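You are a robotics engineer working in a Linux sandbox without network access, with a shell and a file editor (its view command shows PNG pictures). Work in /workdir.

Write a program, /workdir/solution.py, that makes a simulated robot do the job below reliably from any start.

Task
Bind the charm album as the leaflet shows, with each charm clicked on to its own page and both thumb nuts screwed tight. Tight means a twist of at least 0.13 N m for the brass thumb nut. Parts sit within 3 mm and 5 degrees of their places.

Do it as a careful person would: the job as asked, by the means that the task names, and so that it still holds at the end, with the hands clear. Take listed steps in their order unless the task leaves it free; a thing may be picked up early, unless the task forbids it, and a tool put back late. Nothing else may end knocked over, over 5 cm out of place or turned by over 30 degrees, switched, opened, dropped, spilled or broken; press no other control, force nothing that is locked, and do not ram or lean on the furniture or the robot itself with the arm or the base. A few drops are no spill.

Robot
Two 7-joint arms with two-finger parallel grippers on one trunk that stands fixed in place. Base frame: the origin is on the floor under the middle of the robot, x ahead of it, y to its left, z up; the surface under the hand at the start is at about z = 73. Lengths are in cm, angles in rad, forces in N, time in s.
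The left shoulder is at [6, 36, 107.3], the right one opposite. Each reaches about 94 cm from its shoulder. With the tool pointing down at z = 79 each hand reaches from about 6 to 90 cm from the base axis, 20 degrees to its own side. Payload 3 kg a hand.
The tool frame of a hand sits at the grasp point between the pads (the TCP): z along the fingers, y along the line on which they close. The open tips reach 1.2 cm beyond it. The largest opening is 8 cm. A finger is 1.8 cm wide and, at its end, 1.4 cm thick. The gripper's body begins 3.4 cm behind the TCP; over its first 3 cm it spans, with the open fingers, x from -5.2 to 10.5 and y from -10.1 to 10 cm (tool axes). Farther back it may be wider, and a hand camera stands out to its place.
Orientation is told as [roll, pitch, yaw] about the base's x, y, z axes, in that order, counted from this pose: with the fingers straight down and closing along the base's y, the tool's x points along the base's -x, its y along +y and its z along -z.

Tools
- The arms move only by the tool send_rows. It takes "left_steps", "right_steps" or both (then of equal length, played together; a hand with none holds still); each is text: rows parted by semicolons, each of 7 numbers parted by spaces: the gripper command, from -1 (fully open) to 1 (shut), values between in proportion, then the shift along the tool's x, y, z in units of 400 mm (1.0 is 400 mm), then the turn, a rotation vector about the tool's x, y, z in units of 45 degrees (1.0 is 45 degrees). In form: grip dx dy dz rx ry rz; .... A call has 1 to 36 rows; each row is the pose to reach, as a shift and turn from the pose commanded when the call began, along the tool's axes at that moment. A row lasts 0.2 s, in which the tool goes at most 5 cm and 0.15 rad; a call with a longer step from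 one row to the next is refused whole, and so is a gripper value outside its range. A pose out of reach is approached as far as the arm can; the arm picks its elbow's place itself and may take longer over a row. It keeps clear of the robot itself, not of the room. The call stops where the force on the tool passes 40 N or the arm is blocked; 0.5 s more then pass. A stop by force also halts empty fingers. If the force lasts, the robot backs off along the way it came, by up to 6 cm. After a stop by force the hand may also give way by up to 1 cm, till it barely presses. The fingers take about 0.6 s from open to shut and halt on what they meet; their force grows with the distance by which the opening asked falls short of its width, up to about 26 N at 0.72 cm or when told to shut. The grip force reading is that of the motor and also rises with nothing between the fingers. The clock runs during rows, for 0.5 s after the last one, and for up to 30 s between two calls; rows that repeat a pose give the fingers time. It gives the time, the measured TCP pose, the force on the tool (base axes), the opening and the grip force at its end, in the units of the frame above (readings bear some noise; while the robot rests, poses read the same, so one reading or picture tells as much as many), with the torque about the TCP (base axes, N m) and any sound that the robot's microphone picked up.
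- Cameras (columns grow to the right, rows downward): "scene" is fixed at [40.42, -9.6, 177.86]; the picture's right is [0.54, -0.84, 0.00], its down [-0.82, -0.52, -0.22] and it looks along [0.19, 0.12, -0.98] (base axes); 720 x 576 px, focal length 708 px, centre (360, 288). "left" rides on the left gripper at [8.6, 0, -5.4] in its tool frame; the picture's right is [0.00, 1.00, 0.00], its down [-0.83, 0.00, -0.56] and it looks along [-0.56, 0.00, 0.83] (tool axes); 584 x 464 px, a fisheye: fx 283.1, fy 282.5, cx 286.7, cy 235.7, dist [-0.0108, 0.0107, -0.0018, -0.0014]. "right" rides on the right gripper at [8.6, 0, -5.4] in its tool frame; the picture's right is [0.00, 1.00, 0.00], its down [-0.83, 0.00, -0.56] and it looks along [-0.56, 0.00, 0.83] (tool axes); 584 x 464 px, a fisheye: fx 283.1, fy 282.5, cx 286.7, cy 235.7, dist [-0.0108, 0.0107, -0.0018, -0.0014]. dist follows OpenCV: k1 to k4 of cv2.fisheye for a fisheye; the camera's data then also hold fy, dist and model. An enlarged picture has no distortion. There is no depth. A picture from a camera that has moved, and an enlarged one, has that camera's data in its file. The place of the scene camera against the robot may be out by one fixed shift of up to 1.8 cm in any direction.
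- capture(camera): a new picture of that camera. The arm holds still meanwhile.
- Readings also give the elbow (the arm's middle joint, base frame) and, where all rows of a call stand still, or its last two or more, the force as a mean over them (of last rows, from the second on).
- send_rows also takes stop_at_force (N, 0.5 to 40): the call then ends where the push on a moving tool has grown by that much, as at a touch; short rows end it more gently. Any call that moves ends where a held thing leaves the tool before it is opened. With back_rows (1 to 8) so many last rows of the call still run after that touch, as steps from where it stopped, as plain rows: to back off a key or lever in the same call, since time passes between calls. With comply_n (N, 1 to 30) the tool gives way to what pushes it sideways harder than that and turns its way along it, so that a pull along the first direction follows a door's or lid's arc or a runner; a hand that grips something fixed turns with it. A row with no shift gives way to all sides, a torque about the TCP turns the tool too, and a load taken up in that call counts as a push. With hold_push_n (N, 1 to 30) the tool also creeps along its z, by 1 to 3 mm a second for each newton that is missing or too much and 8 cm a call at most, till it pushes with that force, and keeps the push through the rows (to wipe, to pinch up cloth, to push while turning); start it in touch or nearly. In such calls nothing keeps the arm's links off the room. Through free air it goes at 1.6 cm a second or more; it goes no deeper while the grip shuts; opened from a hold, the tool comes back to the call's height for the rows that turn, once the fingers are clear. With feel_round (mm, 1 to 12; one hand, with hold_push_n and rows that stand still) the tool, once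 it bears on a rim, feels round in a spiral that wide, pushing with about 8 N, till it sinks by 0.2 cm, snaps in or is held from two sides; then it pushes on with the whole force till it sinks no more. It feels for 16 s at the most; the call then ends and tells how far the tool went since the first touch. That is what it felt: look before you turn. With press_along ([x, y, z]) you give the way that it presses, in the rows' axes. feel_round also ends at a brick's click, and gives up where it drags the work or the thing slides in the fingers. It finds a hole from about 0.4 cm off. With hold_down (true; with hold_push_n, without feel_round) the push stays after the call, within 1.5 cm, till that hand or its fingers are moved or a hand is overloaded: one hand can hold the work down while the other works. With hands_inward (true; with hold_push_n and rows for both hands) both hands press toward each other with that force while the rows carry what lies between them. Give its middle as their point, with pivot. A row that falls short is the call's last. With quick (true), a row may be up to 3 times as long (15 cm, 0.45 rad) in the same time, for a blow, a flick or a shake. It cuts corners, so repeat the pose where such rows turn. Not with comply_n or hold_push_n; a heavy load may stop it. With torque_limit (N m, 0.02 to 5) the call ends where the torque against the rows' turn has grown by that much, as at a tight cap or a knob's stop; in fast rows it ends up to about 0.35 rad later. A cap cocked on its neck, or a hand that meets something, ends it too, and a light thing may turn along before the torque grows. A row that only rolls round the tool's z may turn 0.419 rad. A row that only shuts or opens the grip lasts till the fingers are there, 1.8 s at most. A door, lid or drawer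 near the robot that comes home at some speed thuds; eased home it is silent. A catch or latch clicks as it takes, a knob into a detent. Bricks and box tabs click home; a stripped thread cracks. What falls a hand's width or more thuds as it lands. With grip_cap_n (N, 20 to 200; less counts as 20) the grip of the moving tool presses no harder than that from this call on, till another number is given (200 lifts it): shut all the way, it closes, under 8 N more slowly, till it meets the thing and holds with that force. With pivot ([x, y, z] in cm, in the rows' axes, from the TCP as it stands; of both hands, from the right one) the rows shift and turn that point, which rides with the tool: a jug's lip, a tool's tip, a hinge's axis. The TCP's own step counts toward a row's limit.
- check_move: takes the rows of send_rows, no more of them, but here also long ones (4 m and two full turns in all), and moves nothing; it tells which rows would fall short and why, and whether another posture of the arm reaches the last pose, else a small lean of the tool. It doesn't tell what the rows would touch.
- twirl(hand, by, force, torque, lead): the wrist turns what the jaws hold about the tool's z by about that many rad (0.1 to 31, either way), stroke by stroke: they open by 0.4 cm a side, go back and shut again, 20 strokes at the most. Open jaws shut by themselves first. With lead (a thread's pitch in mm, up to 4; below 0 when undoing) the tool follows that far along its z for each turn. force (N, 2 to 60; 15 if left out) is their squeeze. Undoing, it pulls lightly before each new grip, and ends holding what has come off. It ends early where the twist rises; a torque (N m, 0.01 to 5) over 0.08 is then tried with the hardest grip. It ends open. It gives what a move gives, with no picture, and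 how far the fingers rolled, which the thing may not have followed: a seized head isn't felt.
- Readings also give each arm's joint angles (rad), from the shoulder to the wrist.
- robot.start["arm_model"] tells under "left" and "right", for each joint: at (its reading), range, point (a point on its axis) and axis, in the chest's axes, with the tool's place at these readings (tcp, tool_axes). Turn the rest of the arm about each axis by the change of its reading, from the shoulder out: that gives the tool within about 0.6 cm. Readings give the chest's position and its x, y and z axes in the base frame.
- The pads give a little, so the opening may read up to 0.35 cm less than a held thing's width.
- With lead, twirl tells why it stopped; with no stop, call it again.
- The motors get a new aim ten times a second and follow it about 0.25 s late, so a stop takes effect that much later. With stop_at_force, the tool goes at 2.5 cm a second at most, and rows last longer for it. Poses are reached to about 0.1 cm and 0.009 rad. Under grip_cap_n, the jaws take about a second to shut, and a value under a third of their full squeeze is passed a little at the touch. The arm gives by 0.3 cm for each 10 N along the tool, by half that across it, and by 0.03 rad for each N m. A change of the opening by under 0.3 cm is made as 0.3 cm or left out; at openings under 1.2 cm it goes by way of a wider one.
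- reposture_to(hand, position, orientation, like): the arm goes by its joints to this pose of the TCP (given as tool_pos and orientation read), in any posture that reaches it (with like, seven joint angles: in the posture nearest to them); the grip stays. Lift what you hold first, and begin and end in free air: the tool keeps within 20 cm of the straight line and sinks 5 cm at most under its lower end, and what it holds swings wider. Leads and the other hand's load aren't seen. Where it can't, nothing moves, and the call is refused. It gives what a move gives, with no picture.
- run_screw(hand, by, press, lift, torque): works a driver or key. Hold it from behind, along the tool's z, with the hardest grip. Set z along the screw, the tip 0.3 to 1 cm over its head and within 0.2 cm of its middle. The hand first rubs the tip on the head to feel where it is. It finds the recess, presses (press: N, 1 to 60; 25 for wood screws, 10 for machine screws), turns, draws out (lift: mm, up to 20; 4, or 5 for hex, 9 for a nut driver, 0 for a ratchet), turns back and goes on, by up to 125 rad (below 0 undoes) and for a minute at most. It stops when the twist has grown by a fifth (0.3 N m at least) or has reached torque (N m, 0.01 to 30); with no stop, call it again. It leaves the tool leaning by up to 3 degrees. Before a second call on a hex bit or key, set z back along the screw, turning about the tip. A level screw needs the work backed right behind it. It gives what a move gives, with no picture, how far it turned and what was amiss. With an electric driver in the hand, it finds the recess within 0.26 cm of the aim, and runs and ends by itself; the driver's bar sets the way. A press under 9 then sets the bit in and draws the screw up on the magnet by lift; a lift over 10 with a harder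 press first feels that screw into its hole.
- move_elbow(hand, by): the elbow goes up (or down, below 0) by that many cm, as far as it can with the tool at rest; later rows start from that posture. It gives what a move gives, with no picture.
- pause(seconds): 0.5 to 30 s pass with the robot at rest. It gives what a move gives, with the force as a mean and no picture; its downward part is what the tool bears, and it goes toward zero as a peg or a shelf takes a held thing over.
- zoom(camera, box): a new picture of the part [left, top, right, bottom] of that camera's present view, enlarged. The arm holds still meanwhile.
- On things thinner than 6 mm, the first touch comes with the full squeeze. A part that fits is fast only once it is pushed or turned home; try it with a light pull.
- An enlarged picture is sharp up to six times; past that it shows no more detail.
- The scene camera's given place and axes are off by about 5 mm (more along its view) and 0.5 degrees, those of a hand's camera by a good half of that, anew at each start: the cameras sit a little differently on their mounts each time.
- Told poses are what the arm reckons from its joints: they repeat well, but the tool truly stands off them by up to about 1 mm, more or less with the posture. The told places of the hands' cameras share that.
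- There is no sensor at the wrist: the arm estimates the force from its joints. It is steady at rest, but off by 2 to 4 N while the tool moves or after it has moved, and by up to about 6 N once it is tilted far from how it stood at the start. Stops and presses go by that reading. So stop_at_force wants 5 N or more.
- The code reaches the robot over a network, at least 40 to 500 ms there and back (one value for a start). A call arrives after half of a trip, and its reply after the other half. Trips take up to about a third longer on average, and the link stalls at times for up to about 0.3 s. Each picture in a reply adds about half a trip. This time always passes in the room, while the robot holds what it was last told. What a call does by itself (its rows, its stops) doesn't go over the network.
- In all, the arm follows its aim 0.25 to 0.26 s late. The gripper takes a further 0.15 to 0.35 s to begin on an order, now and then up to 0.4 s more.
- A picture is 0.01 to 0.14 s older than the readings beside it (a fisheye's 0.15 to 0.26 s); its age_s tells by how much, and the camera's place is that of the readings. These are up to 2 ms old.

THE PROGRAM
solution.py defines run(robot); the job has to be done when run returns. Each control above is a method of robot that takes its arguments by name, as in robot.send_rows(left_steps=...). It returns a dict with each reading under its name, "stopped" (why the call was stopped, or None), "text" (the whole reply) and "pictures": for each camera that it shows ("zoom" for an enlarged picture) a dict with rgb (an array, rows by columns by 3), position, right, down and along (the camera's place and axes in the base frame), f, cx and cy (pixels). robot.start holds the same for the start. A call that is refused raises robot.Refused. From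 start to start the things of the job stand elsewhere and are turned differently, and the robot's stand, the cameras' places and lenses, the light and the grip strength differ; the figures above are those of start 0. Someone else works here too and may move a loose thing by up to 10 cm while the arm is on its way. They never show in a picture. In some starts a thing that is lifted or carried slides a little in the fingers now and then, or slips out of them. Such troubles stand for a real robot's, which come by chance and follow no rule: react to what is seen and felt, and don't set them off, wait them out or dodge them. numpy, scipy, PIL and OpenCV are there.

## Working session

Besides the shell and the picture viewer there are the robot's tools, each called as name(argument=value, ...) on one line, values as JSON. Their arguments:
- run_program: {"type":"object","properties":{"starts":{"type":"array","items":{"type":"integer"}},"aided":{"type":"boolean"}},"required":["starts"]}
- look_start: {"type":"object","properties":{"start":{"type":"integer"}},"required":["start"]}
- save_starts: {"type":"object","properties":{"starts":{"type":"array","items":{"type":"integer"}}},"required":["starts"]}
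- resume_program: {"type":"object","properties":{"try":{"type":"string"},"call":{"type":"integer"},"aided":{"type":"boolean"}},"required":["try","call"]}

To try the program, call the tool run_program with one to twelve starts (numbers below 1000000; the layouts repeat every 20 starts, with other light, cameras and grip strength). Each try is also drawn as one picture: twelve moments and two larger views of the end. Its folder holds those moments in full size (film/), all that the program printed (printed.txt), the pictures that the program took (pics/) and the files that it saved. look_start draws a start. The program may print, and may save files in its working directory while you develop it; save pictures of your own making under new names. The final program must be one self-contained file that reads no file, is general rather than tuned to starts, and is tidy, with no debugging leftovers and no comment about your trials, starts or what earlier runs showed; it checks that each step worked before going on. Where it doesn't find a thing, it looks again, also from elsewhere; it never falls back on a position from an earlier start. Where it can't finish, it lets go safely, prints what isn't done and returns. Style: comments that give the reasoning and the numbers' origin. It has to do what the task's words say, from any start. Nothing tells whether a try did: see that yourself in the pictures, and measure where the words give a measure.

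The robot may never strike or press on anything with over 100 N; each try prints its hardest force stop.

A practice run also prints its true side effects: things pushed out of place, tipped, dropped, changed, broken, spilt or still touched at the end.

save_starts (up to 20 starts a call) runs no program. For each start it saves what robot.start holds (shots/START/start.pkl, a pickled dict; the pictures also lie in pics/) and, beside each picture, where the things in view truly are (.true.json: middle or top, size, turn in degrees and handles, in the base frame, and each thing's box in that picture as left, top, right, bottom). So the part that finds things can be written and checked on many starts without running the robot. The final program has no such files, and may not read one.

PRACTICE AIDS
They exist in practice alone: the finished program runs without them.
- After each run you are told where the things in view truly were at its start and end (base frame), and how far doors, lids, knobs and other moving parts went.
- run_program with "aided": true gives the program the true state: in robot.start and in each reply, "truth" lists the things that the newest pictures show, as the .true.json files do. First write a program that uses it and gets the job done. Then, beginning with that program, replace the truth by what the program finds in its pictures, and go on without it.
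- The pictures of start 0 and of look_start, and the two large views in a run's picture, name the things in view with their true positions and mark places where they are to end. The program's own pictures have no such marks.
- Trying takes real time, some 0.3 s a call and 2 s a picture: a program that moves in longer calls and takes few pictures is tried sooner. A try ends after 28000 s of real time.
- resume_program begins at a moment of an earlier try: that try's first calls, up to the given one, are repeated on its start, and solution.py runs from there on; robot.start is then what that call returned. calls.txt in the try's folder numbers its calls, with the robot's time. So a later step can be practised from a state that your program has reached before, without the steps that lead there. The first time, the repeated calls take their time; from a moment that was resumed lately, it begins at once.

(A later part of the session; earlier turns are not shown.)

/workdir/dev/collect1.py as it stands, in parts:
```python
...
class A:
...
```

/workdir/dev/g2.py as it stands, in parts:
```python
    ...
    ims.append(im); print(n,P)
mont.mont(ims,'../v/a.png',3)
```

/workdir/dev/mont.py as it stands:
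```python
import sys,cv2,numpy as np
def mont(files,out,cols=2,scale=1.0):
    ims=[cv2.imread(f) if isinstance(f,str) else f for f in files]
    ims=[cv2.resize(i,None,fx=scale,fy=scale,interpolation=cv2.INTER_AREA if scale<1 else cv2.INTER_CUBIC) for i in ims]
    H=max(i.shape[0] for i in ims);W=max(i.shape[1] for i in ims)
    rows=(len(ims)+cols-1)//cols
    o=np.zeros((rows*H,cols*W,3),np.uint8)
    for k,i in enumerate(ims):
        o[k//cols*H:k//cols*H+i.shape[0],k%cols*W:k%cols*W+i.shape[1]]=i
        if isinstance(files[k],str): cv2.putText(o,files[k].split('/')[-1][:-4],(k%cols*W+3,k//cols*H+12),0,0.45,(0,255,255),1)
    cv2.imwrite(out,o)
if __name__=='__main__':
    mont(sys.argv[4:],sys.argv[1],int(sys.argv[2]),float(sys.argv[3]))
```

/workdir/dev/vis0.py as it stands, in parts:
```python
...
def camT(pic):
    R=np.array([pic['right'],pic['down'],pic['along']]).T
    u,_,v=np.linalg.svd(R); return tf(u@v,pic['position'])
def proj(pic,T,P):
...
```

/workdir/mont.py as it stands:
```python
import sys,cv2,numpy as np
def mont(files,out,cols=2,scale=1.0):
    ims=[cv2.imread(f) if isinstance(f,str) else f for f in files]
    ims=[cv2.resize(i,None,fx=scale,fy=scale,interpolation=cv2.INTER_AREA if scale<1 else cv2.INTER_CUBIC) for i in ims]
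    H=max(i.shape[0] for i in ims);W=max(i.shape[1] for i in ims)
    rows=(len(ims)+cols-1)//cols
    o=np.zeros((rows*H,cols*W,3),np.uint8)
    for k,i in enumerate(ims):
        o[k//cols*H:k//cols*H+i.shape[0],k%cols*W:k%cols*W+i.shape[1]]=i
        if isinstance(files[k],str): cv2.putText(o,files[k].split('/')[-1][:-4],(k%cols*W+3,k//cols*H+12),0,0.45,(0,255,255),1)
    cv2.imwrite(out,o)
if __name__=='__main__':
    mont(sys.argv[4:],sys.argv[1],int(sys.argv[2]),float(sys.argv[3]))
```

View /workdir/v/a.png

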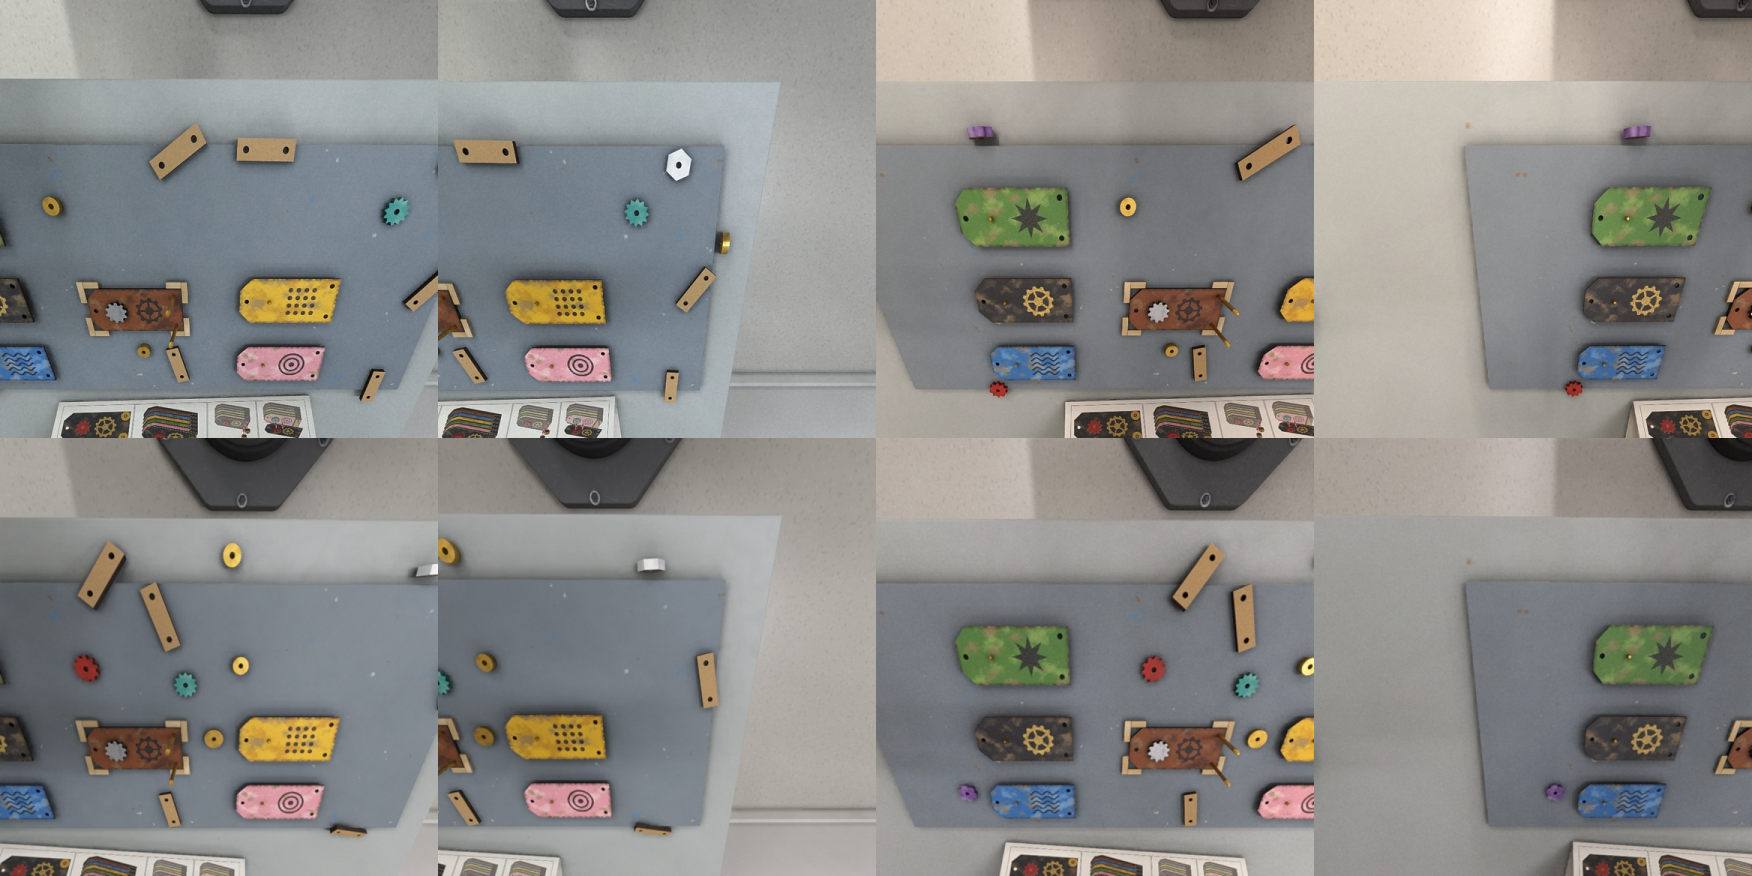

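View /workdir/v/b.png

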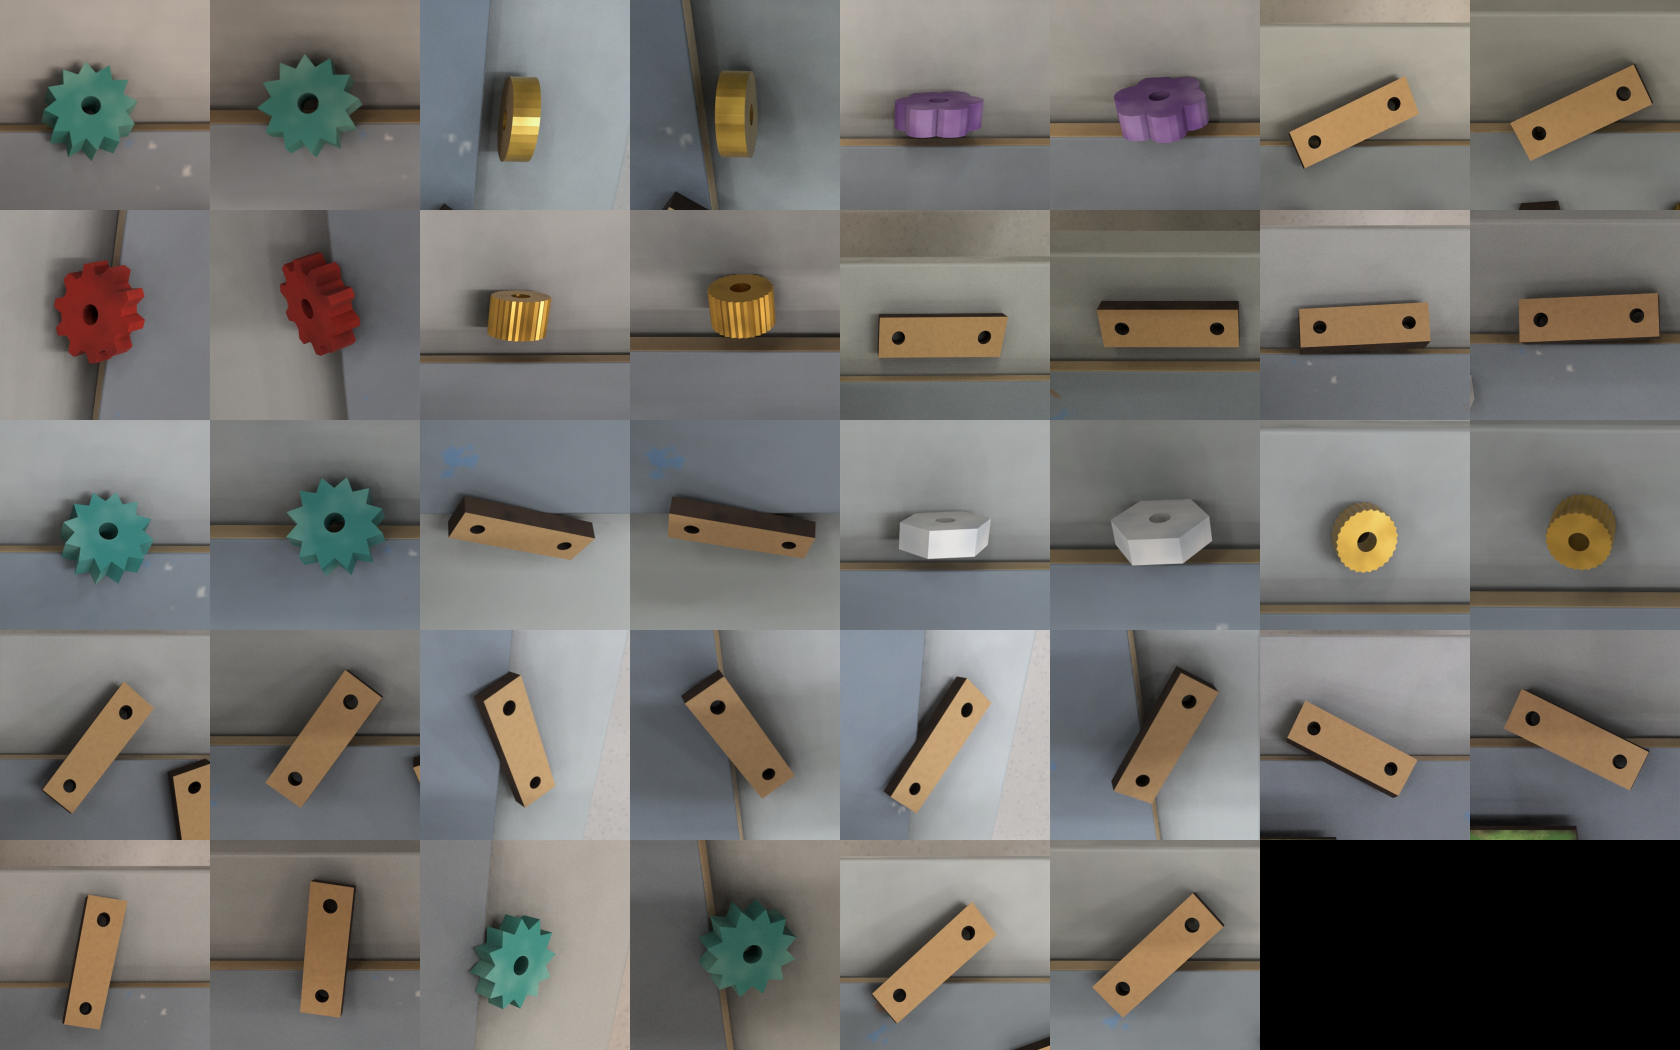

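```bash
mkdir -p /workdir/src; cd /workdir/src; cat > s1_geometry.py <<'EOF'
import cv2
import numpy as np
from numpy.linalg import inv, norm
from scipy.optimize import least_squares
from scipy.spatial.transform import Rotation

UP = np.array([0.0, 0.0, 1.0])


class Trouble(Exception):
    """A step did not work; the text says which and how."""


# --------------------------------------------------------------------------- poses (4 x 4, cm)

def pose(position=(0, 0, 0), rotation=None):
    result = np.eye(4)
    result[:3, 3] = position
    if rotation is not None:
        result[:3, :3] = rotation
    return result


def turn(axis, degrees):
    return pose(rotation=Rotation.from_euler(axis, degrees, degrees=True).as_matrix())


def twist(six):
    """The pose of a shift (cm) and a rotation vector (rad)."""
    return pose(six[:3], Rotation.from_rotvec(six[3:]).as_matrix())


def untwist(frame):
    return np.r_[frame[:3, 3], Rotation.from_matrix(frame[:3, :3]).as_rotvec()]


def apply(frame, points):
    return np.asarray(points, float) @ frame[:3, :3].T + frame[:3, 3]


def raised(frame, height):
    return pose(UP * height) @ frame


def apart(a, b):
    """Distance (cm) and angle (degrees) between two poses."""
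    six = untwist(inv(a) @ b)
    return norm(six[:3]), np.degrees(norm(six[3:]))


def tilt(frame):
    """Degrees between the frame's z and the vertical, whichever way up."""
    return np.degrees(np.arccos(min(1.0, abs(frame[2, 2]))))


def heading(frame):
    return np.degrees(np.arctan2(frame[1, 0], frame[0, 0]))


def wrap(angle, period=360.0):
    return (angle + period / 2) % period - period / 2


def grid(*axes):
    return np.stack(np.meshgrid(*axes, indexing="ij"), -1).reshape(-1, len(axes)).astype(float)


def span(reach, step):
    count = int(round(reach / step))
    return np.arange(-count, count + 1) * step


# --------------------------------------------------------------------------- shapes

def polar(radii, degrees):
    angles = np.radians(degrees)
    return np.c_[np.cos(angles), np.sin(angles)] * np.reshape(radii, (-1, 1))


def toothed(count, profile):
    """An outline that repeats a profile of (degrees, radius) corners count times."""
    angles, radii = np.array(profile, float).T
    return np.vstack([polar(radii, angles + k * 360 / count) for k in range(count)])


def along_outline(corners, spacing):
    """Points along a closed outline, clear of its corners, and their tangents."""
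    points, tangents = [], []
    for a, b in zip(corners, np.roll(corners, -1, 0)):
        count = max(1, round(norm(b - a) / spacing))
        points.append(a + np.outer((np.arange(count) + 0.5) / count, b - a))
        tangents.append(np.tile((b - a) / norm(b - a), (count, 1)))
    return np.vstack(points), np.vstack(tangents)


def circle(centre, radius, count=16):
    """A clockwise ring, so that as a hole it has the material on its left like an outline."""
    angles = -np.arange(count) * 360 / count
    return centre + polar(radius, angles), polar(1, angles - 90)


def at_height(flat, height=0.0):
    return np.c_[flat, np.full(len(flat), height)]


class Plate:
    """A flat part: an outline with round holes, given a thickness. The origin is its middle."""

    def __init__(self, corners, thick, holes, bore, period, spacing):
        self.corners, self.thick, self.period = np.array(corners, float), thick, period
        self.holes = np.array(holes, float)
        self.radius = norm(self.corners, axis=1).max()
        rim = along_outline(self.corners, spacing)
        rings = [circle(hole, bore) for hole in self.holes]
        self.points = np.vstack([rim[0]] + [ring[0] for ring in rings])
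        self.tangents = np.vstack([rim[1]] + [ring[1] for ring in rings])
        self.on_rim = np.arange(len(self.points)) < len(rim[0])

    def box(self):
        return np.r_[np.abs(self.corners).max(0), self.thick / 2]

    def edges(self, eyes):
        """Points and tangents of both faces' edges, and which of them each eye (n x 3) sees."""
        outward = self.tangents[:, ::-1] * [1, -1]
        rays = eyes[:, None, :2] - self.points
        # The far face's rim shows where the wall turns to the eye by 15 degrees or more.
        wall = ((rays * outward).sum(2) > 0.25 * norm(rays, axis=2)) & self.on_rim
        half = self.thick / 2
        seen = np.hstack([wall | (side * eyes[:, 2:] > half) for side in (1, -1)])
        points = np.vstack([at_height(self.points, half), at_height(self.points, -half)])
        return points, np.vstack([at_height(self.tangents)] * 2), seen


# All sizes were measured in enlarged pictures. Pages, strips and the album share their axes: x runs
# from the spine to the tag hole, z is up.
SPINE_X, POST_Y, PIN_X = -5.3, 2.0, 2.4
POST_RADIUS, POST_TIP_RADIUS, POST_HEIGHT = 0.25, 0.15, 6.35
PIN_HEIGHT = 0.65
PAGE = Plate([(-6.2, -2.9), (4.7, -2.9), (6.2, -1.4), (6.2, 1.4), (4.7, 2.9), (-6.2, 2.9)], 0.3,
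             [(SPINE_X, -POST_Y), (SPINE_X, POST_Y), (5.3, 0)], 0.3, 360, 0.3)
STRIP = Plate([(-0.9, -2.9), (0.9, -2.9), (0.9, 2.9), (-0.9, 2.9)], 0.8,
              [(0, -POST_Y), (0, POST_Y)], 0.3, 180, 0.2)
NUT = Plate(toothed(40, [(0, 0.88)]), 1.1, [(0, 0)], 0.28, 0, 0.2)


def charm(count, profile, period):
    return Plate(toothed(count, profile), 0.8, [(0, 0)], 0.29, period, 0.2)


RING = charm(40, [(0, 1.2)], 0)
FLOWER = charm(6, [(0, 1.3), (7.5, 1.28), (15, 1.22), (22.5, 1.13), (30, 1.02), (37.5, 1.13),
                   (45, 1.22), (52.5, 1.28)], 60)
HEXAGON = charm(6, [(0, 1.35)], 60)
SUN = charm(12, [(0, 1.4), (15, 1.05)], 30)
COG = charm(10, [(1.5, 1.1), (8.0, 1.4), (17.5, 1.4), (24.0, 1.1)], 36)


class Posts:
    """The two posts from a height up, with the back cover's edges while it lies bare."""

    radius, period = 8.0, 360

    def __init__(self, height=0.0):
        self.height = height

    def edges(self, eyes):
        points, tangents = [], []
        if self.height == 0:
            flat = np.abs(PAGE.points[:, 0] - SPINE_X) > 0.31
            points, tangents = [at_height(PAGE.points[flat])], [at_height(PAGE.tangents[flat])]
        heights = np.linspace(self.height + 0.1, POST_HEIGHT - 0.25, 20)
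        for foot in PAGE.holes[:2]:
            ray = eyes[:, :2].mean(0) - foot
            for side in (1, -1):
                flank = foot + side * POST_RADIUS * ray[::-1] * [1, -1] / norm(ray)
                points.append(np.c_[np.tile(flank, (len(heights), 1)), heights])
                tangents.append(np.tile(UP, (len(heights), 1)))
            ring, ring_tangents = circle(foot, POST_TIP_RADIUS)
            points.append(at_height(ring, POST_HEIGHT))
            tangents.append(at_height(ring_tangents))
        points = np.vstack(points)
        return points, np.vstack(tangents), np.ones((len(eyes), len(points)), bool)
EOF
cat > s2_vision.py <<'EOF'


# --------------------------------------------------------------------------- pictures and edge fits

def camera_pose(picture):
    axes = np.array([picture["right"], picture["down"], picture["along"]], float).T
    return pose(picture["position"], Rotation.from_matrix(axes).as_matrix())


def pixels(lens, points):
    """Where points, given in the camera's frame, fall in its picture."""
    flat = points[..., :2] / np.maximum(points[..., 2:], 1e-3)
    if "dist" in lens:
        off = np.maximum(norm(points[..., :2], axis=-1, keepdims=True), 1e-9)
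        angle = np.arctan2(off, points[..., 2:])
        bent = angle * (1 + sum(k * angle ** (2 * i + 2) for i, k in enumerate(lens["dist"])))
        flat = points[..., :2] / off * bent
    return flat * [lens["f"], lens.get("fy", lens["f"])] + [lens["cx"] - 0.5, lens["cy"] - 0.5]


def sample(image, places):
    return cv2.remap(image, places.astype(np.float32), None, cv2.INTER_LINEAR,
                     borderMode=cv2.BORDER_REPLICATE)


def behind_box(eye, points, frame, half):
    """Which points a box (its pose and half sizes) hides from the eye."""
    start, ends = apply(inv(frame), eye), apply(inv(frame), points)
    rays = ends - start
    rays[np.abs(rays) < 1e-9] = 1e-9
    a, b = (-np.asarray(half) - start) / rays, (np.asarray(half) - start) / rays
    enter, leave = np.minimum(a, b).max(-1), np.maximum(a, b).min(-1)
    return (enter < leave) & (enter < 1) & (leave > 0)


class View:
    """A picture, its camera's pose, and the boxes (fingers, a held part) that are in the way."""

    def __init__(self, picture, camera, screens=()):
        self.picture, self.camera, self.screens = picture, camera, list(screens)
        self.rgb = picture["rgb"]
        self.cache = {}

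    def project(self, points):
        return pixels(self.picture, apply(inv(self.camera), points))

    def shows(self, points, border=3):
        places = self.project(points)
        seen = ((places > border) & (places < np.array(self.rgb.shape[1::-1]) - border)).all(-1)
        for frame, half in self.screens:
            seen &= ~behind_box(self.camera[:3, 3], points, frame, half)
        return seen

    def scale(self, point):
        """Pixels to the cm at that point."""
        return self.picture["f"] / max(apply(inv(self.camera), point)[2], 1.0)

    def blurred(self, sigma):
        sigma = round(max(sigma, 0.75) * 4) / 4
        if sigma not in self.cache:
            self.cache[sigma] = cv2.GaussianBlur(self.rgb.astype(np.float32), (0, 0), sigma)
        return self.cache[sigma], sigma

    def nearness(self, shrink):
        """For 8 directions, how near (0 to 100) each place of the shrunk picture is to such an edge."""
        if ("near", shrink) not in self.cache:
            # Edges are traced at twice the size, so that a hole's or a tooth's still come apart.
            fine = min(1.0, 2 * shrink)
            small = cv2.resize(self.rgb.astype(np.float32), None, fx=fine, fy=fine,
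                               interpolation=cv2.INTER_AREA)
            small = cv2.GaussianBlur(small, (0, 0), 0.8)
            dx, dy = cv2.Sobel(small, cv2.CV_32F, 1, 0), cv2.Sobel(small, cv2.CV_32F, 0, 1)
            best = (dx ** 2 + dy ** 2).argmax(2)[..., None]
            dx, dy = (np.take_along_axis(d, best, 2)[..., 0] for d in (dx, dy))
            edge = cv2.Canny(dx.astype(np.int16), dy.astype(np.int16), 16, 32, L2gradient=True) > 0
            direction = np.degrees(np.arctan2(dx, -dy))
            maps = []
            for k in range(8):
                such = edge & (np.abs(wrap(direction - k * 22.5, 180)) < 22.5)
                away = cv2.distanceTransform((~such).astype(np.uint8), cv2.DIST_L2, 3)
                near = np.clip(1 - away * shrink / fine / 2.5, 0, 1) * 100
                maps.append(cv2.resize(near, None, fx=shrink / fine, fy=shrink / fine,
                                       interpolation=cv2.INTER_AREA).astype(np.uint8))
            self.cache["near", shrink] = np.array(maps)
        return self.cache["near", shrink]

    def trace(self, points, tangents, reach):
        """Seeks an edge within reach (cm) across each tangent.

        Gives the normal (camera frame) of the plane through the camera and the edge found, so that
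        its product with a point is the miss in cm, and whether there was an edge at all.
        """
        places = self.project(points)
        along = self.project(points + 0.01 * tangents) - places
        along /= norm(along, axis=1, keepdims=True) + 1e-12
        across = along[:, ::-1] * [1, -1]
        width = max(2.5, reach * self.scale(points.mean(0)))
        image, sigma = self.blurred(width / 8)
        offsets = np.linspace(-width, width, 25)
        step = offsets[1] - offsets[0]
        line = places[:, None] + across[:, None] * offsets[:, None]
        slope = np.zeros((len(points), len(offsets), 3), np.float32)
        for aside in (-1, 0, 1):
            there = line + aside * sigma * along[:, None]
            slope += sample(image, there + sigma * across[:, None])
            slope -= sample(image, there - sigma * across[:, None])
        slope = norm(slope, axis=2) / 3
        before, middle, after = slope[:, :-2], slope[:, 1:-1], slope[:, 2:]
        # A change under 6 grey levels is grain or the soft edge of a shadow.
        peak = (middle > before) & (middle >= after) & (middle > 6)
        liking = peak * np.sqrt(middle) * np.exp(-1.5 * (offsets[1:-1] / width) ** 2)
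        pick = np.arange(len(points)), liking.argmax(1)
        bend = np.minimum(before[pick] - 2 * middle[pick] + after[pick], -1e-6)
        shift = offsets[1:-1][pick[1]] + step * (before[pick] - after[pick]) / (2 * bend)
        found = peak.any(1)
        edge = places + across * np.where(found, shift, 0)[:, None]
        flat = (edge - [self.picture["cx"] - 0.5, self.picture["cy"] - 0.5]) / self.picture["f"]
        planes = np.c_[across, -(across * flat).sum(1)]
        return planes / norm(planes, axis=1, keepdims=True), found


def visible_edges(shape, frame, view):
    """The shape's edge points and tangents (its own frame) that the view shows."""
    points, tangents, seen = shape.edges(apply(inv(frame), view.camera[:3, 3])[None])
    seen = seen[0] & view.shows(apply(frame, points))
    return points[seen], tangents[seen]


def search(shape, views, frames, shifts, step, keep):
    """Tries every pose with every shift on a grid of step cm, and gives the best unlike ones."""
    frames = np.array(frames)
    middle = frames[:, :3, 3].mean(0)
    total = np.zeros((len(frames), len(shifts)), np.float32)
    for view in views:
        shrink = min(1.0, round(1 / (step * view.scale(middle)), 2))
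        moves = np.rint((view.project(middle + shifts) - view.project(middle)) * shrink).astype(int)
        wide = np.abs(moves).max()
        maps = np.pad(view.nearness(shrink), ((0, 1), (wide, wide), (wide, wide)))
        windows = np.lib.stride_tricks.sliding_window_view(maps, (2 * wide + 1,) * 2, (1, 2))
        eyes = np.einsum("hji,hj->hi", frames[:, :3, :3], view.camera[:3, 3] - frames[:, :3, 3])
        points, tangents, seen = shape.edges(eyes)
        sums = np.zeros((len(frames), 2 * wide + 1, 2 * wide + 1), np.uint16)
        counts = np.zeros(len(frames))
        for i in np.flatnonzero(seen.any(0)):
            point = frames[:, :3, :3] @ points[i] + frames[:, :3, 3]
            place = view.project(point)
            along = view.project(point + 0.01 * frames[:, :3, :3] @ tangents[i]) - place
            direction = np.rint(np.arctan2(along[:, 1], along[:, 0]) * 8 / np.pi).astype(int) % 8
            u, v = np.clip(np.rint((place + 0.5) * shrink - 0.5).astype(int), 0,
                           np.array(windows.shape[2:0:-1]) - 1).T
            shown = seen[:, i] & view.shows(point)
            sums += windows[np.where(shown, direction, 8), v, u]
            counts += shown
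        # Each point costs 35, so a pose gains by explaining more edge, not by showing more of it.
        total += sums[:, moves[:, 1] + wide, moves[:, 0] + wide] - 35 * counts[:, None]
    best = total.argmax(1)
    found = []
    for h in np.argsort(-total.max(1))[:40 * keep]:
        frame = pose(shifts[best[h]]) @ frames[h]
        if all(apart(frame, other)[0] > 3 * step or twisted(shape, frame, other) > 14
               for other in found):
            found.append(frame)
        if len(found) == keep:
            break
    return found


def twisted(shape, a, b):
    """Degrees by which two poses of a shape differ, not counting what looks the same."""
    between = inv(a) @ b
    spin = abs(wrap(heading(between), shape.period)) if shape.period else 0.0
    return max(tilt(between), spin)


def refine(shape, views, frame, doubt, reaches, expected=None):
    """Draws a pose to the edges in the views; doubt (6 sigmas) ties it to the expected pose.

    Gives the pose and the share of its visible edge that lies on an edge in the pictures.
    """
    expected = frame if expected is None else expected
    share = 0.0
    for reach in reaches:
        seen = []
        for view in views:
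            points, tangents = visible_edges(shape, frame, view)
            if len(points):
                planes, found = view.trace(apply(frame, points), tangents @ frame[:3, :3].T, reach)
                slack = max(reach / 3, 0.8 / view.scale(frame[:3, 3]))
                seen.append((points, planes @ view.camera[:3, :3].T, view.camera[:3, 3], found, slack))
        if sum(len(entry[0]) for entry in seen) < 20:
            return frame, 0.0
        for _ in range(3):
            matrix = np.diag(1 / np.square(doubt))
            pull = -matrix @ untwist(inv(expected) @ frame)
            hits = []
            for points, planes, eye, found, slack in seen:
                miss = ((apply(frame, points) - eye) * planes).sum(1)
                local = planes @ frame[:3, :3]
                slopes = np.c_[local, np.cross(points, local)]
                weight = found / (1 + (miss / slack) ** 2) ** 2 / (3 * slack) ** 2
                matrix = matrix + slopes.T @ (slopes * weight[:, None])
                pull = pull - slopes.T @ (weight * miss)
                hits.append(found & (np.abs(miss) < 1.2 * slack))
            frame = frame @ twist(np.linalg.solve(matrix, pull))
        share = float(np.concatenate(hits).mean())
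    return frame, share


REACHES = (0.2, 0.15, 0.1, 0.07, 0.045, 0.045)
LOOSE = np.array([1.0, 1.0, 1.0, 0.5, 0.5, 0.5])
LEVEL = np.array([1.0, 1.0, 0.15, 0.004, 0.004, 0.5])


def locate(shape, views, frames, shifts, doubt, step=0.1, keep=3):
    fits = [refine(shape, views, frame, doubt, REACHES)
            for frame in search(shape, views, frames, shifts, step, keep)]
    return max(fits, key=lambda fit: fit[1])


def spins(shape, frame):
    """The pose turned about its own z in steps that move the rim by 0.3 cm at most."""
    if not shape.period:
        return [frame]
    count = int(np.ceil(np.radians(shape.period) * shape.radius / 0.3)) + 1
    return [frame @ turn("z", shape.period * k / count) for k in range(count)]


def any_way_up(shape, position):
    """Poses with the part's axis anywhere from upright to level, some 10 degrees apart."""
    frames = []
    for lean in range(0, 91, 10):
        count = max(1, round(36 * np.sin(np.radians(lean))))
        for way in np.arange(count) * 360 / count:
            frames += spins(shape, pose(position) @ turn("z", way) @ turn("y", lean))
    return frames
EOF
cd ../dev; cat > lib.py <<'EOF'
import glob,pickle,json,time,sys
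import mont
for f in sorted(glob.glob('/workdir/src/s[0-9]_*.py')): exec(compile(open(f).read(),f,'exec'))
np.set_printoptions(precision=3,suppress=True,linewidth=170)
STARTS=(0,2,3,4,5,7,11,13,14,15)
def load(s): return pickle.load(open(f'/workdir/runs/006_start{s}/log.pkl','rb'))
def draw(view,shape,frame,im=None,col=(255,0,255)):
    im=view.rgb[...,::-1].copy() if im is None else im
    P,_=visible_edges(shape,frame,view)
    for u in view.project(apply(frame,P)): cv2.circle(im,tuple((u*16).astype(int)),24,col,-1,cv2.LINE_AA,4)
    return im
EOF
cat > c1.py <<'EOF'
from lib import *
# per camera: fit mount on page views with the true page place, then look at the pads
def padmodel(q,gap,s):
    a,t1,t2,b,c=q; k=np.linspace(.12,.88,20); y=gap/2
    P=np.vstack([np.c_[a+0*k,s*(y+t1)+0*k,b+(c-b)*k],np.c_[a-2*a*k,s*(y+t2)+0*k,b+0*k],np.c_[-a+0*k,s*(y+.15+.5*k),b+0*k][::2],np.c_[a+0*k,s*(y+.25+.5*k),c+0*k][::2]])
    D=np.vstack([np.tile([0,0,1.],(20,1)),np.tile([1.,0,0],(20,1)),np.tile([0,1.,0],(20,1))]); return P,D
out=[];ims=[]
for s in STARTS:
    L=load(s); T=L[0]['start']['truth']
    for h in ('left','right'):
        C=[l for l in L if l['tag']=='cal' and l['h']==h]; Pd=[l for l in L if l['tag']=='pad' and l['h']==h]
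        told=inv(pose(C[0]['p'],C[0]['R']))@camera_pose(C[0]['pic'])
        t=[t for t in T if t['name'].startswith('yellow' if h=='left' else 'black')][0]
        F0=pose([*t['centre'][:2],75.15])@turn('z',-90)
        V=[View(l['pic'],camera_pose(l['pic'])) for l in C]
        t0=time.time(); F,sh=locate(PAGE,V,[F0],grid(span(1.2,.1),span(1.2,.1),span(1,.1)),LOOSE); t1=time.time()-t0
        x=np.zeros(9)
        base=[v.camera for v in V]
        # start: shift camera so the page is at truth
        x[:3]=base[0][:3,:3].T@(F0[:3,3]-F[:3,3])
        for reach in REACHES:
            M=[]
            Fx=lambda x:F0@twist([0,0,0,*x[6:]])
            for v,b in zip(V,base):
                v.camera=b@twist(x[:6]); P,D=visible_edges(PAGE,Fx(x),v); pl,ok=v.trace(apply(Fx(x),P),D@Fx(x)[:3,:3].T,reach); M.append((P[ok],pl[ok]))
            res=lambda x:np.concatenate([(apply(inv(b@twist(x[:6]))@Fx(x),P)*pl).sum(1) for b,(P,pl) in zip(base,M)])
            o=least_squares(res,x,loss='cauchy',f_scale=reach/4); x=o.x
        m=told@twist(x[:6])
        print(s,h,round(sh,2),round(t1,2),x[:3],np.degrees(x[3:]),'res',np.median(abs(o.fun)).round(4),m[:3,3])
        out.append((m,Pd))
pickle.dump(out,open('c1.pkl','wb'))
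for m,Pd in out[:4]:
    for l,s in zip(Pd,(-1,1)):
        v=View(l['pic'],m); im=v.rgb[...,::-1].copy()
        for u in v.project(padmodel([.87,.83,.7,-.55,1.15],l['gap'],s)[0]): cv2.circle(im,tuple(u.astype(int)),3,(255,0,255),-1)
        ims.append(im)
mont.mont(ims,'../v/a.png',4,.6)
EOF
python3 c1.py
```

```text
0 left 0.67 0.15 [0.154 0.226 0.084] [ 0.086  0.083  0.391  0.126  0.099 -0.008] res 0.0059 [ 8.436  0.136 -5.467]
0 right 0.82 0.13 [-0.128  0.248  0.169] [-0.084  0.13   0.132 -0.169  0.272  0.045] res 0.0044 [ 8.37  -0.09  -5.322]
2 left 0.66 0.13 [ 0.027 -0.101  0.305] [ 0.34  -0.267 -0.344 -0.396 -0.087  0.256] res 0.0042 [ 8.562  0.068 -5.084]
2 right 0.81 0.12 [0.04  0.017 0.005] [ 0.041 -0.42  -0.021  0.26  -0.526 -0.187] res 0.0053 [ 8.563  0.04  -5.315]
3 left 0.71 0.12 [ 0.124 -0.197 -0.317] [-0.259 -0.216 -0.228  0.363 -0.54   0.005] res 0.0044 [ 8.921  0.124 -5.562]
3 right 0.68 0.11 [0.33  0.018 0.138] [-0.19  -0.075 -0.271  0.012 -0.213  0.01 ] res 0.0042 [ 8.478  0.27  -5.187]
4 left 0.96 0.12 [-0.156 -0.124 -0.177] [ 0.125  0.137  0.063 -0.087  0.107  0.182] res 0.0045 [ 8.782 -0.126 -5.487]
4 right 0.85 0.11 [-0.023  0.347 -0.043] [ 0.061  0.009  0.077  0.124 -0.008 -0.077] res 0.0038 [ 8.367 -0.006 -5.489]
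5 left 0.65 0.12 [-0.093 -0.083 -0.073] [ 0.065 -0.064  0.351  0.169  0.056  0.01 ] res 0.0066 [ 8.71  -0.103 -5.443]
5 right 0.84 0.12 [-0.216 -0.132 -0.13 ] [ 0.176 -0.11   0.064 -0.146 -0.019  0.009] res 0.0056 [ 8.783 -0.297 -5.356]
7 left 0.79 0.12 [-0.242  0.034  0.247] [-0.041 -0.432 -0.236 -0.032 -0.255  0.126] res 0.0046 [ 8.506 -0.228 -5.201]
7 right 0.74 0.11 [-0.267 -0.405 -0.616] [-0.1   -0.296  0.061  0.177  0.077  0.227] res 0.0068 [ 9.316 -0.201 -5.597]
11 left 0.71 0.11 [-0.32   0.122 -0.464] [-0.017 -0.191 -0.362 -0.071 -0.019  0.187] res 0.0048 [ 8.739 -0.27  -5.872]
11 right 0.55 0.12 [0.286 0.056 0.606] [ 0.314  0.286  0.281 -0.036 -0.129 -0.083] res 0.0039 [ 8.183  0.286 -4.81 ]
13 left 0.89 0.12 [-0.276 -0.02   0.319] [-0.054  0.409 -0.058  0.122 -0.111  0.067] res 0.0042 [ 8.497 -0.234 -5.145]
13 right 0.75 0.11 [-0.207 -0.111  0.098] [-0.103  0.305 -0.088  0.09   0.121 -0.033] res 0.0047 [ 8.687 -0.16  -5.167]
14 left 0.87 0.13 [-0.1   -0.025  0.029] [-0.126  0.137  0.172  0.255  0.06   0.018] res 0.0069 [ 8.574 -0.128 -5.392]
14 right 0.7 0.12 [ 0.223 -0.309  0.093] [-0.879  0.153 -0.128  1.026  0.25   0.254] res 0.0063 [ 8.823  0.143 -5.019]
15 left 0.47 0.11 [ 0.117  0.045 -1.071] [-0.235 -0.3   -0.175  0.406  0.094  0.22 ] res 0.0071 [ 9.15   0.136 -6.223]
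15 right 0.59 0.11 [-0.086 -0.31   0.037] [-0.209  0.329 -0.283  0.231  0.098  0.282] res 0.0053 [ 8.89  -0.013 -5.131]
```

View /workdir/v/a.png

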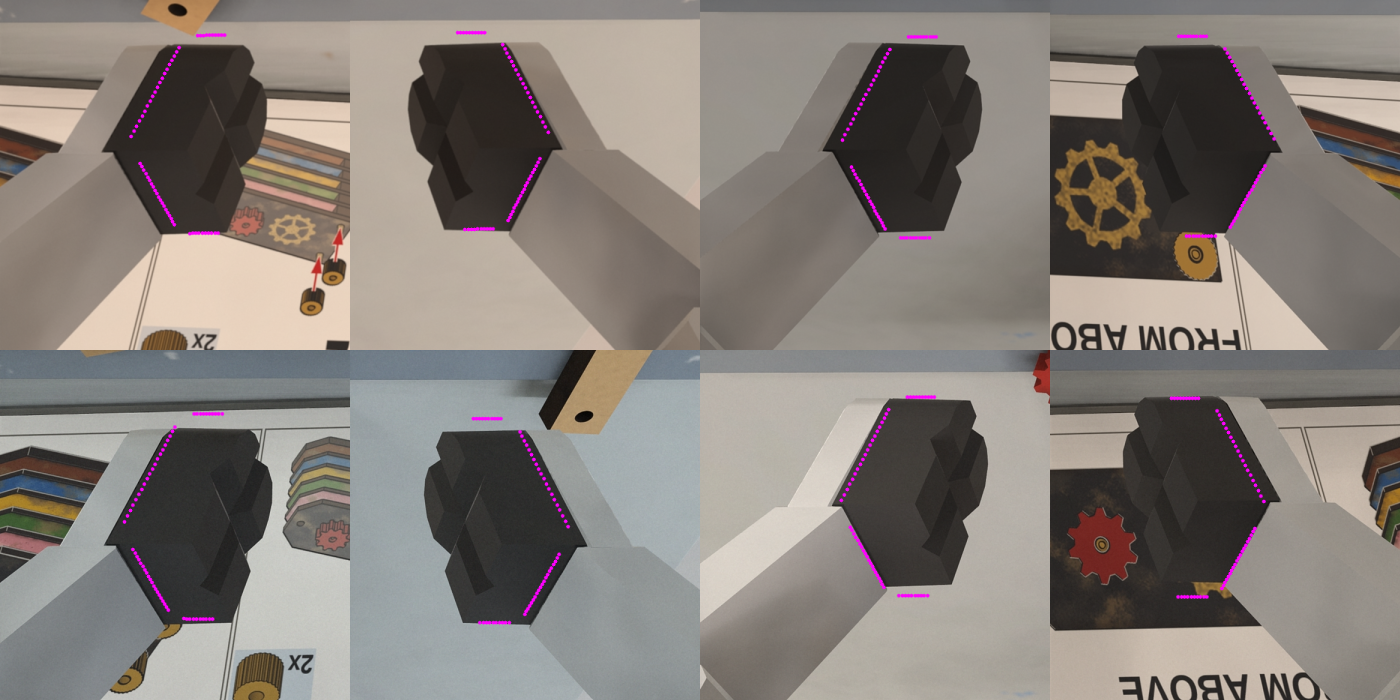

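```bash
cd /workdir/dev; cat > c2.py <<'EOF'
from lib import *
from scipy.sparse import lil_matrix
class Pads:
    period=360;radius=5
    def __init__(s,q,gap):
        ends=[((q[0],q[1],-.4),(q[0]+q[8],q[1]+q[9],.85)),((.75,q[2],q[3]),(-.7,q[2]+q[10],q[3]+q[11])),((q[4],.2,q[5]),(q[4],.6,q[5])),((q[6],.25,q[7]),(q[6],.75,q[7]))]
        P=[];D=[]
        for sg in (-1,1):
            for (a,b),n in zip(ends,(20,20,8,8)):
                a,b=[(np.array(v)+[0,gap/2,0])*[1,sg,1] for v in (a,b)]
                P.append(np.linspace(a,b,n)); D.append(np.tile((b-a)/norm(b-a),(n,1)))
        s.P,s.D=np.vstack(P),np.vstack(D)
    def edges(s,eyes): return s.P,s.D,np.ones((len(eyes),len(s.P)),bool)
q0=np.array([.87,.87,.75,-.55,-.87,-.55,.87,1.05,0,0,0,0])
cams=[]
prev=pickle.load(open('c1.pkl','rb'))
k=0
for s in STARTS:
    L=load(s); T=L[0]['start']['truth']
    for h in ('left','right'):
        C=[l for l in L if l['tag']=='cal' and l['h']==h]; Pd=[l for l in L if l['tag']=='pad' and l['h']==h]
        told=inv(pose(C[0]['p'],C[0]['R']))@camera_pose(C[0]['pic'])
        t=[t for t in T if t['name'].startswith('yellow' if h=='left' else 'black')][0]
        m=prev[k][0]; k+=1
        V=[View(l['pic'],m) for l in Pd]
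        F,sh=locate(Pads(q0,Pd[0]['gap']),V,[pose()],grid(*[span(.4,.05)]*3),np.array([1,1,1,.001,.001,.001]),.05,1)
        m=inv(F)@m
        cams.append(dict(m=m,tools=[camera_pose(l['pic'])@inv(told) for l in C],C=C,Pd=Pd,F0=pose([*t['centre'][:2],75.15])@turn('z',-90),d=F[:3,3],s=(s,h)))
n=len(cams); x=np.zeros(12+12*n); x[:12]=q0
for i,c in enumerate(cams):
    V=[View(l['pic'],t@c['m']) for l,t in zip(c['C'],c['tools'])]
    F,sh=locate(PAGE,V,[c['F0']],grid(*[span(.4,.1)]*3),LOOSE); x[18+12*i:24+12*i]=untwist(inv(c['F0'])@F)
for reach in (.1,.07,.045,.03):
    M=[]
    for i,c in enumerate(cams):
        y=x[12+12*i:24+12*i]; m=c['m']@twist(y[:6]); F=c['F0']@twist(y[6:]); A=[];B=[]
        for l,t in zip(c['C'],c['tools']):
            v=View(l['pic'],t@m); P,D=visible_edges(PAGE,F,v); pl,ok=v.trace(apply(F,P),D@F[:3,:3].T,max(reach,.045)); A.append((t,P[ok],pl[ok]))
        pads=Pads(x[:12],c['Pd'][0]['gap'])
        for l in c['Pd']:
            v=View(l['pic'],m); I=np.flatnonzero(v.shows(pads.P)); pl,ok=v.trace(pads.P[I],pads.D[I],reach); B.append((I[ok],pl[ok]))
        M.append((A,B))
    def one(q,y,i):
        c=cams[i];A,B=M[i]; m=c['m']@twist(y[:6]); F=c['F0']@twist(y[6:]); P=Pads(q,c['Pd'][0]['gap']).P
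        return [np.concatenate([(apply(inv(t@m)@F,p)*pl).sum(1) for t,p,pl in A]),np.concatenate([(apply(inv(m),P[I])*pl).sum(1) for I,pl in B]),y[6:9]*.05]
    res=lambda x:np.concatenate([np.concatenate(one(x[:12],x[12+12*i:24+12*i],i)) for i in range(n)]+[(x[:12]-q0)*.01])
    sizes=[len(np.concatenate(one(x[:12],x[12+12*i:24+12*i],i))) for i in range(n)]
    S=lil_matrix((sum(sizes)+12,len(x))); S[:,:12]=1; r=0
    for i,z in enumerate(sizes): S[r:r+z,12+12*i:24+12*i]=1; r+=z
    from scipy.optimize._numdiff import approx_derivative,group_columns
    G=group_columns(S)
    for it in range(5):
        r=res(x); J=approx_derivative(res,x,method='2-point',abs_step=1e-6,sparsity=(S,G)).tocsr(); w=1/(1+(r/(reach/4))**2)
        JW=J.multiply(w[:,None]).tocsr(); x=x-np.linalg.solve((JW.T@J).toarray(),JW.T@r)
    print(reach,x[:12])
E=[]
for i,c in enumerate(cams):
    y=x[12+12*i:24+12*i]; r=one(x[:12],y,i); F=c['F0']@twist(y[6:]); E.append(F[:3,3]-c['F0'][:3,3])
    print(c['s'],'page err',E[-1],np.degrees(y[9:]),'res',np.median(abs(r[0])).round(4),np.median(abs(r[1])).round(4),(c['m']@twist(y[:6]))[:3,3])
print(np.mean(E,0),np.std(E,0))
EOF
time python3 c2.py
```

```text
0.1 [ 7.418 -3.201 -3.068 -4.496  7.346 -4.758  7.37  -4.357  0.048 -0.029 -0.012 -0.014]/workdir/src/s2_vision.py:97: RuntimeWarning: Mean of empty slice.
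  width = max(2.5, reach * self.scale(points.mean(0)))
numpy/_core/_methods.py:136: RuntimeWarning: invalid value encountered in divide
  ret = um.true_divide(
Traceback (most recent call last):
  File "/workdir/dev/c2.py", line 41, in <module>
    v=View(l['pic'],m); I=np.flatnonzero(v.shows(pads.P)); pl,ok=v.trace(pads.P[I],pads.D[I],reach); B.append((I[ok],pl[ok]))
                                                                 ~~~~~~~^^^^^^^^^^^^^^^^^^^^^^^^^^^
  File "/workdir/src/s2_vision.py", line 105, in trace
    slope += sample(image, there + sigma * across[:, None])
             ~~~~~~^^^^^^^^^^^^^^^^^^^^^^^^^^^^^^^^^^^^^^^^
  File "/workdir/src/s2_vision.py", line 22, in sample
    return cv2.remap(image, places.astype(np.float32), None, cv2.INTER_LINEAR,
           ~~~~~~~~~^^^^^^^^^^^^^^^^^^^^^^^^^^^^^^^^^^^^^^^^^^^^^^^^^^^^^^^^^^
cv2.error: OpenCV(4.12.0) /io/opencv/modules/imgproc/src/imgwarp.cpp:1703: error: (-215:Assertion failed) !_map1.empty() in function 'remap'


real	0m4.710s
user	0m4.703s
sys	0m0.256s
```

```bash
cd /workdir/dev; python3 - <<'EOF'
s=open('c2.py').read()
s=s.replace("(apply(inv(m),P[I])*pl).sum(1) for I,pl in B]","(apply(inv(m),P[I])*pl).sum(1)/norm(apply(inv(m),P[I]),axis=1)*11 for I,pl in B]")
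s=s.replace("(x[:12]-q0)*.01]","(x[:12]-q0)*np.array([1,.01,.01,.01,1,.01,1,.01,1,.01,.01,1])]")
open('c2.py','w').write(s)
EOF
time python3 c2.py
```

```text
0.1 [ 0.872  0.95   0.816 -0.621 -0.869 -0.604  0.868  0.942  0.002  0.001  0.002 -0.002]
0.07 [ 0.868  0.999  0.849 -0.561 -0.866 -0.541  0.868  1.019 -0.    -0.     0.003 -0.001]
0.045 [ 0.869  0.994  0.81  -0.607 -0.867 -0.549  0.867  1.003  0.001 -0.001  0.004 -0.003]
0.03 [ 0.872  0.983  0.832 -0.594 -0.869 -0.562  0.867  0.985  0.003 -0.003  0.001 -0.003]
(0, 'left') page err [0.003 0.072 0.007] [ 0.146 -0.004 -0.051] res 0.006 0.0045 [ 8.434  0.23  -5.473]
(0, 'right') page err [-0.095  0.069  0.127] [-0.155  0.208  0.02 ] res 0.0047 0.0028 [ 8.47  -0.007 -5.447]
(2, 'left') page err [-0.084  0.002  0.029] [-0.4    0.016  0.29 ] res 0.0047 0.0034 [ 8.649  0.057 -5.111]
(2, 'right') page err [-0.062 -0.016  0.186] [ 0.238 -0.492 -0.166] res 0.0053 0.0031 [ 8.624  0.017 -5.501]
(3, 'left') page err [-0.016 -0.064  0.01 ] [ 0.367 -0.528  0.017] res 0.0041 0.0008 [ 8.937  0.06  -5.572]
(3, 'right') page err [-0.072  0.021  0.137] [ 0.006 -0.151  0.03 ] res 0.0041 0.0063 [ 8.55   0.275 -5.326]
(4, 'left') page err [-0.07   0.027  0.042] [-0.075  0.087  0.165] res 0.0046 0.0021 [ 8.857 -0.095 -5.525]
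(4, 'right') page err [-0.008  0.016  0.135] [ 0.119 -0.025 -0.074] res 0.0037 0.0017 [ 8.376  0.014 -5.625]
(5, 'left') page err [-0.012  0.063  0.027] [ 0.199  0.01  -0.005] res 0.007 0.0029 [ 8.729 -0.02  -5.468]
(5, 'right') page err [-0.063  0.081  0.128] [-0.158  0.02   0.029] res 0.006 0.0032 [ 8.845 -0.237 -5.486]
(7, 'left') page err [-0.041  0.039  0.072] [-0.066 -0.168  0.163] res 0.0043 0.0029 [ 8.539 -0.206 -5.278]
(7, 'right') page err [-0.026  0.043  0.119] [0.185 0.047 0.216] res 0.0063 0.0026 [ 9.346 -0.147 -5.713]
(11, 'left') page err [-0.075  0.008  0.028] [-0.103  0.059  0.23 ] res 0.0039 0.0017 [ 8.807 -0.283 -5.901]
(11, 'right') page err [-0.006 -0.045  0.182] [-0.041 -0.077 -0.055] res 0.0037 0.0029 [ 8.19   0.231 -4.995]
(13, 'left') page err [-0.031  0.036 -0.019] [ 0.121 -0.061  0.09 ] res 0.0045 0.0027 [ 8.528 -0.21  -5.124]
(13, 'right') page err [0.021 0.052 0.152] [ 0.081  0.126 -0.039] res 0.0046 0.0018 [ 8.666 -0.108 -5.317]
(14, 'left') page err [-0.033  0.061 -0.008] [ 0.267 -0.007 -0.008] res 0.0069 0.0027 [ 8.61  -0.051 -5.383]
(14, 'right') page err [0.151 0.028 0.236] [1.006 0.198 0.208] res 0.006 0.0037 [ 8.667  0.169 -5.262]
(15, 'left') page err [-0.008 -0.061  0.039] [ 0.491 -0.519 -0.19 ] res 0.0066 0.0018 [ 9.249  0.115 -6.023]
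(15, 'right') page err [0.041 0.038 0.145] [0.207 0.191 0.331] res 0.0055 0.005 [ 8.846  0.008 -5.278]
[-0.024  0.023  0.089] [0.054 0.042 0.073]
real	0m8.336s
user	0m8.393s
sys	0m0.188s
```

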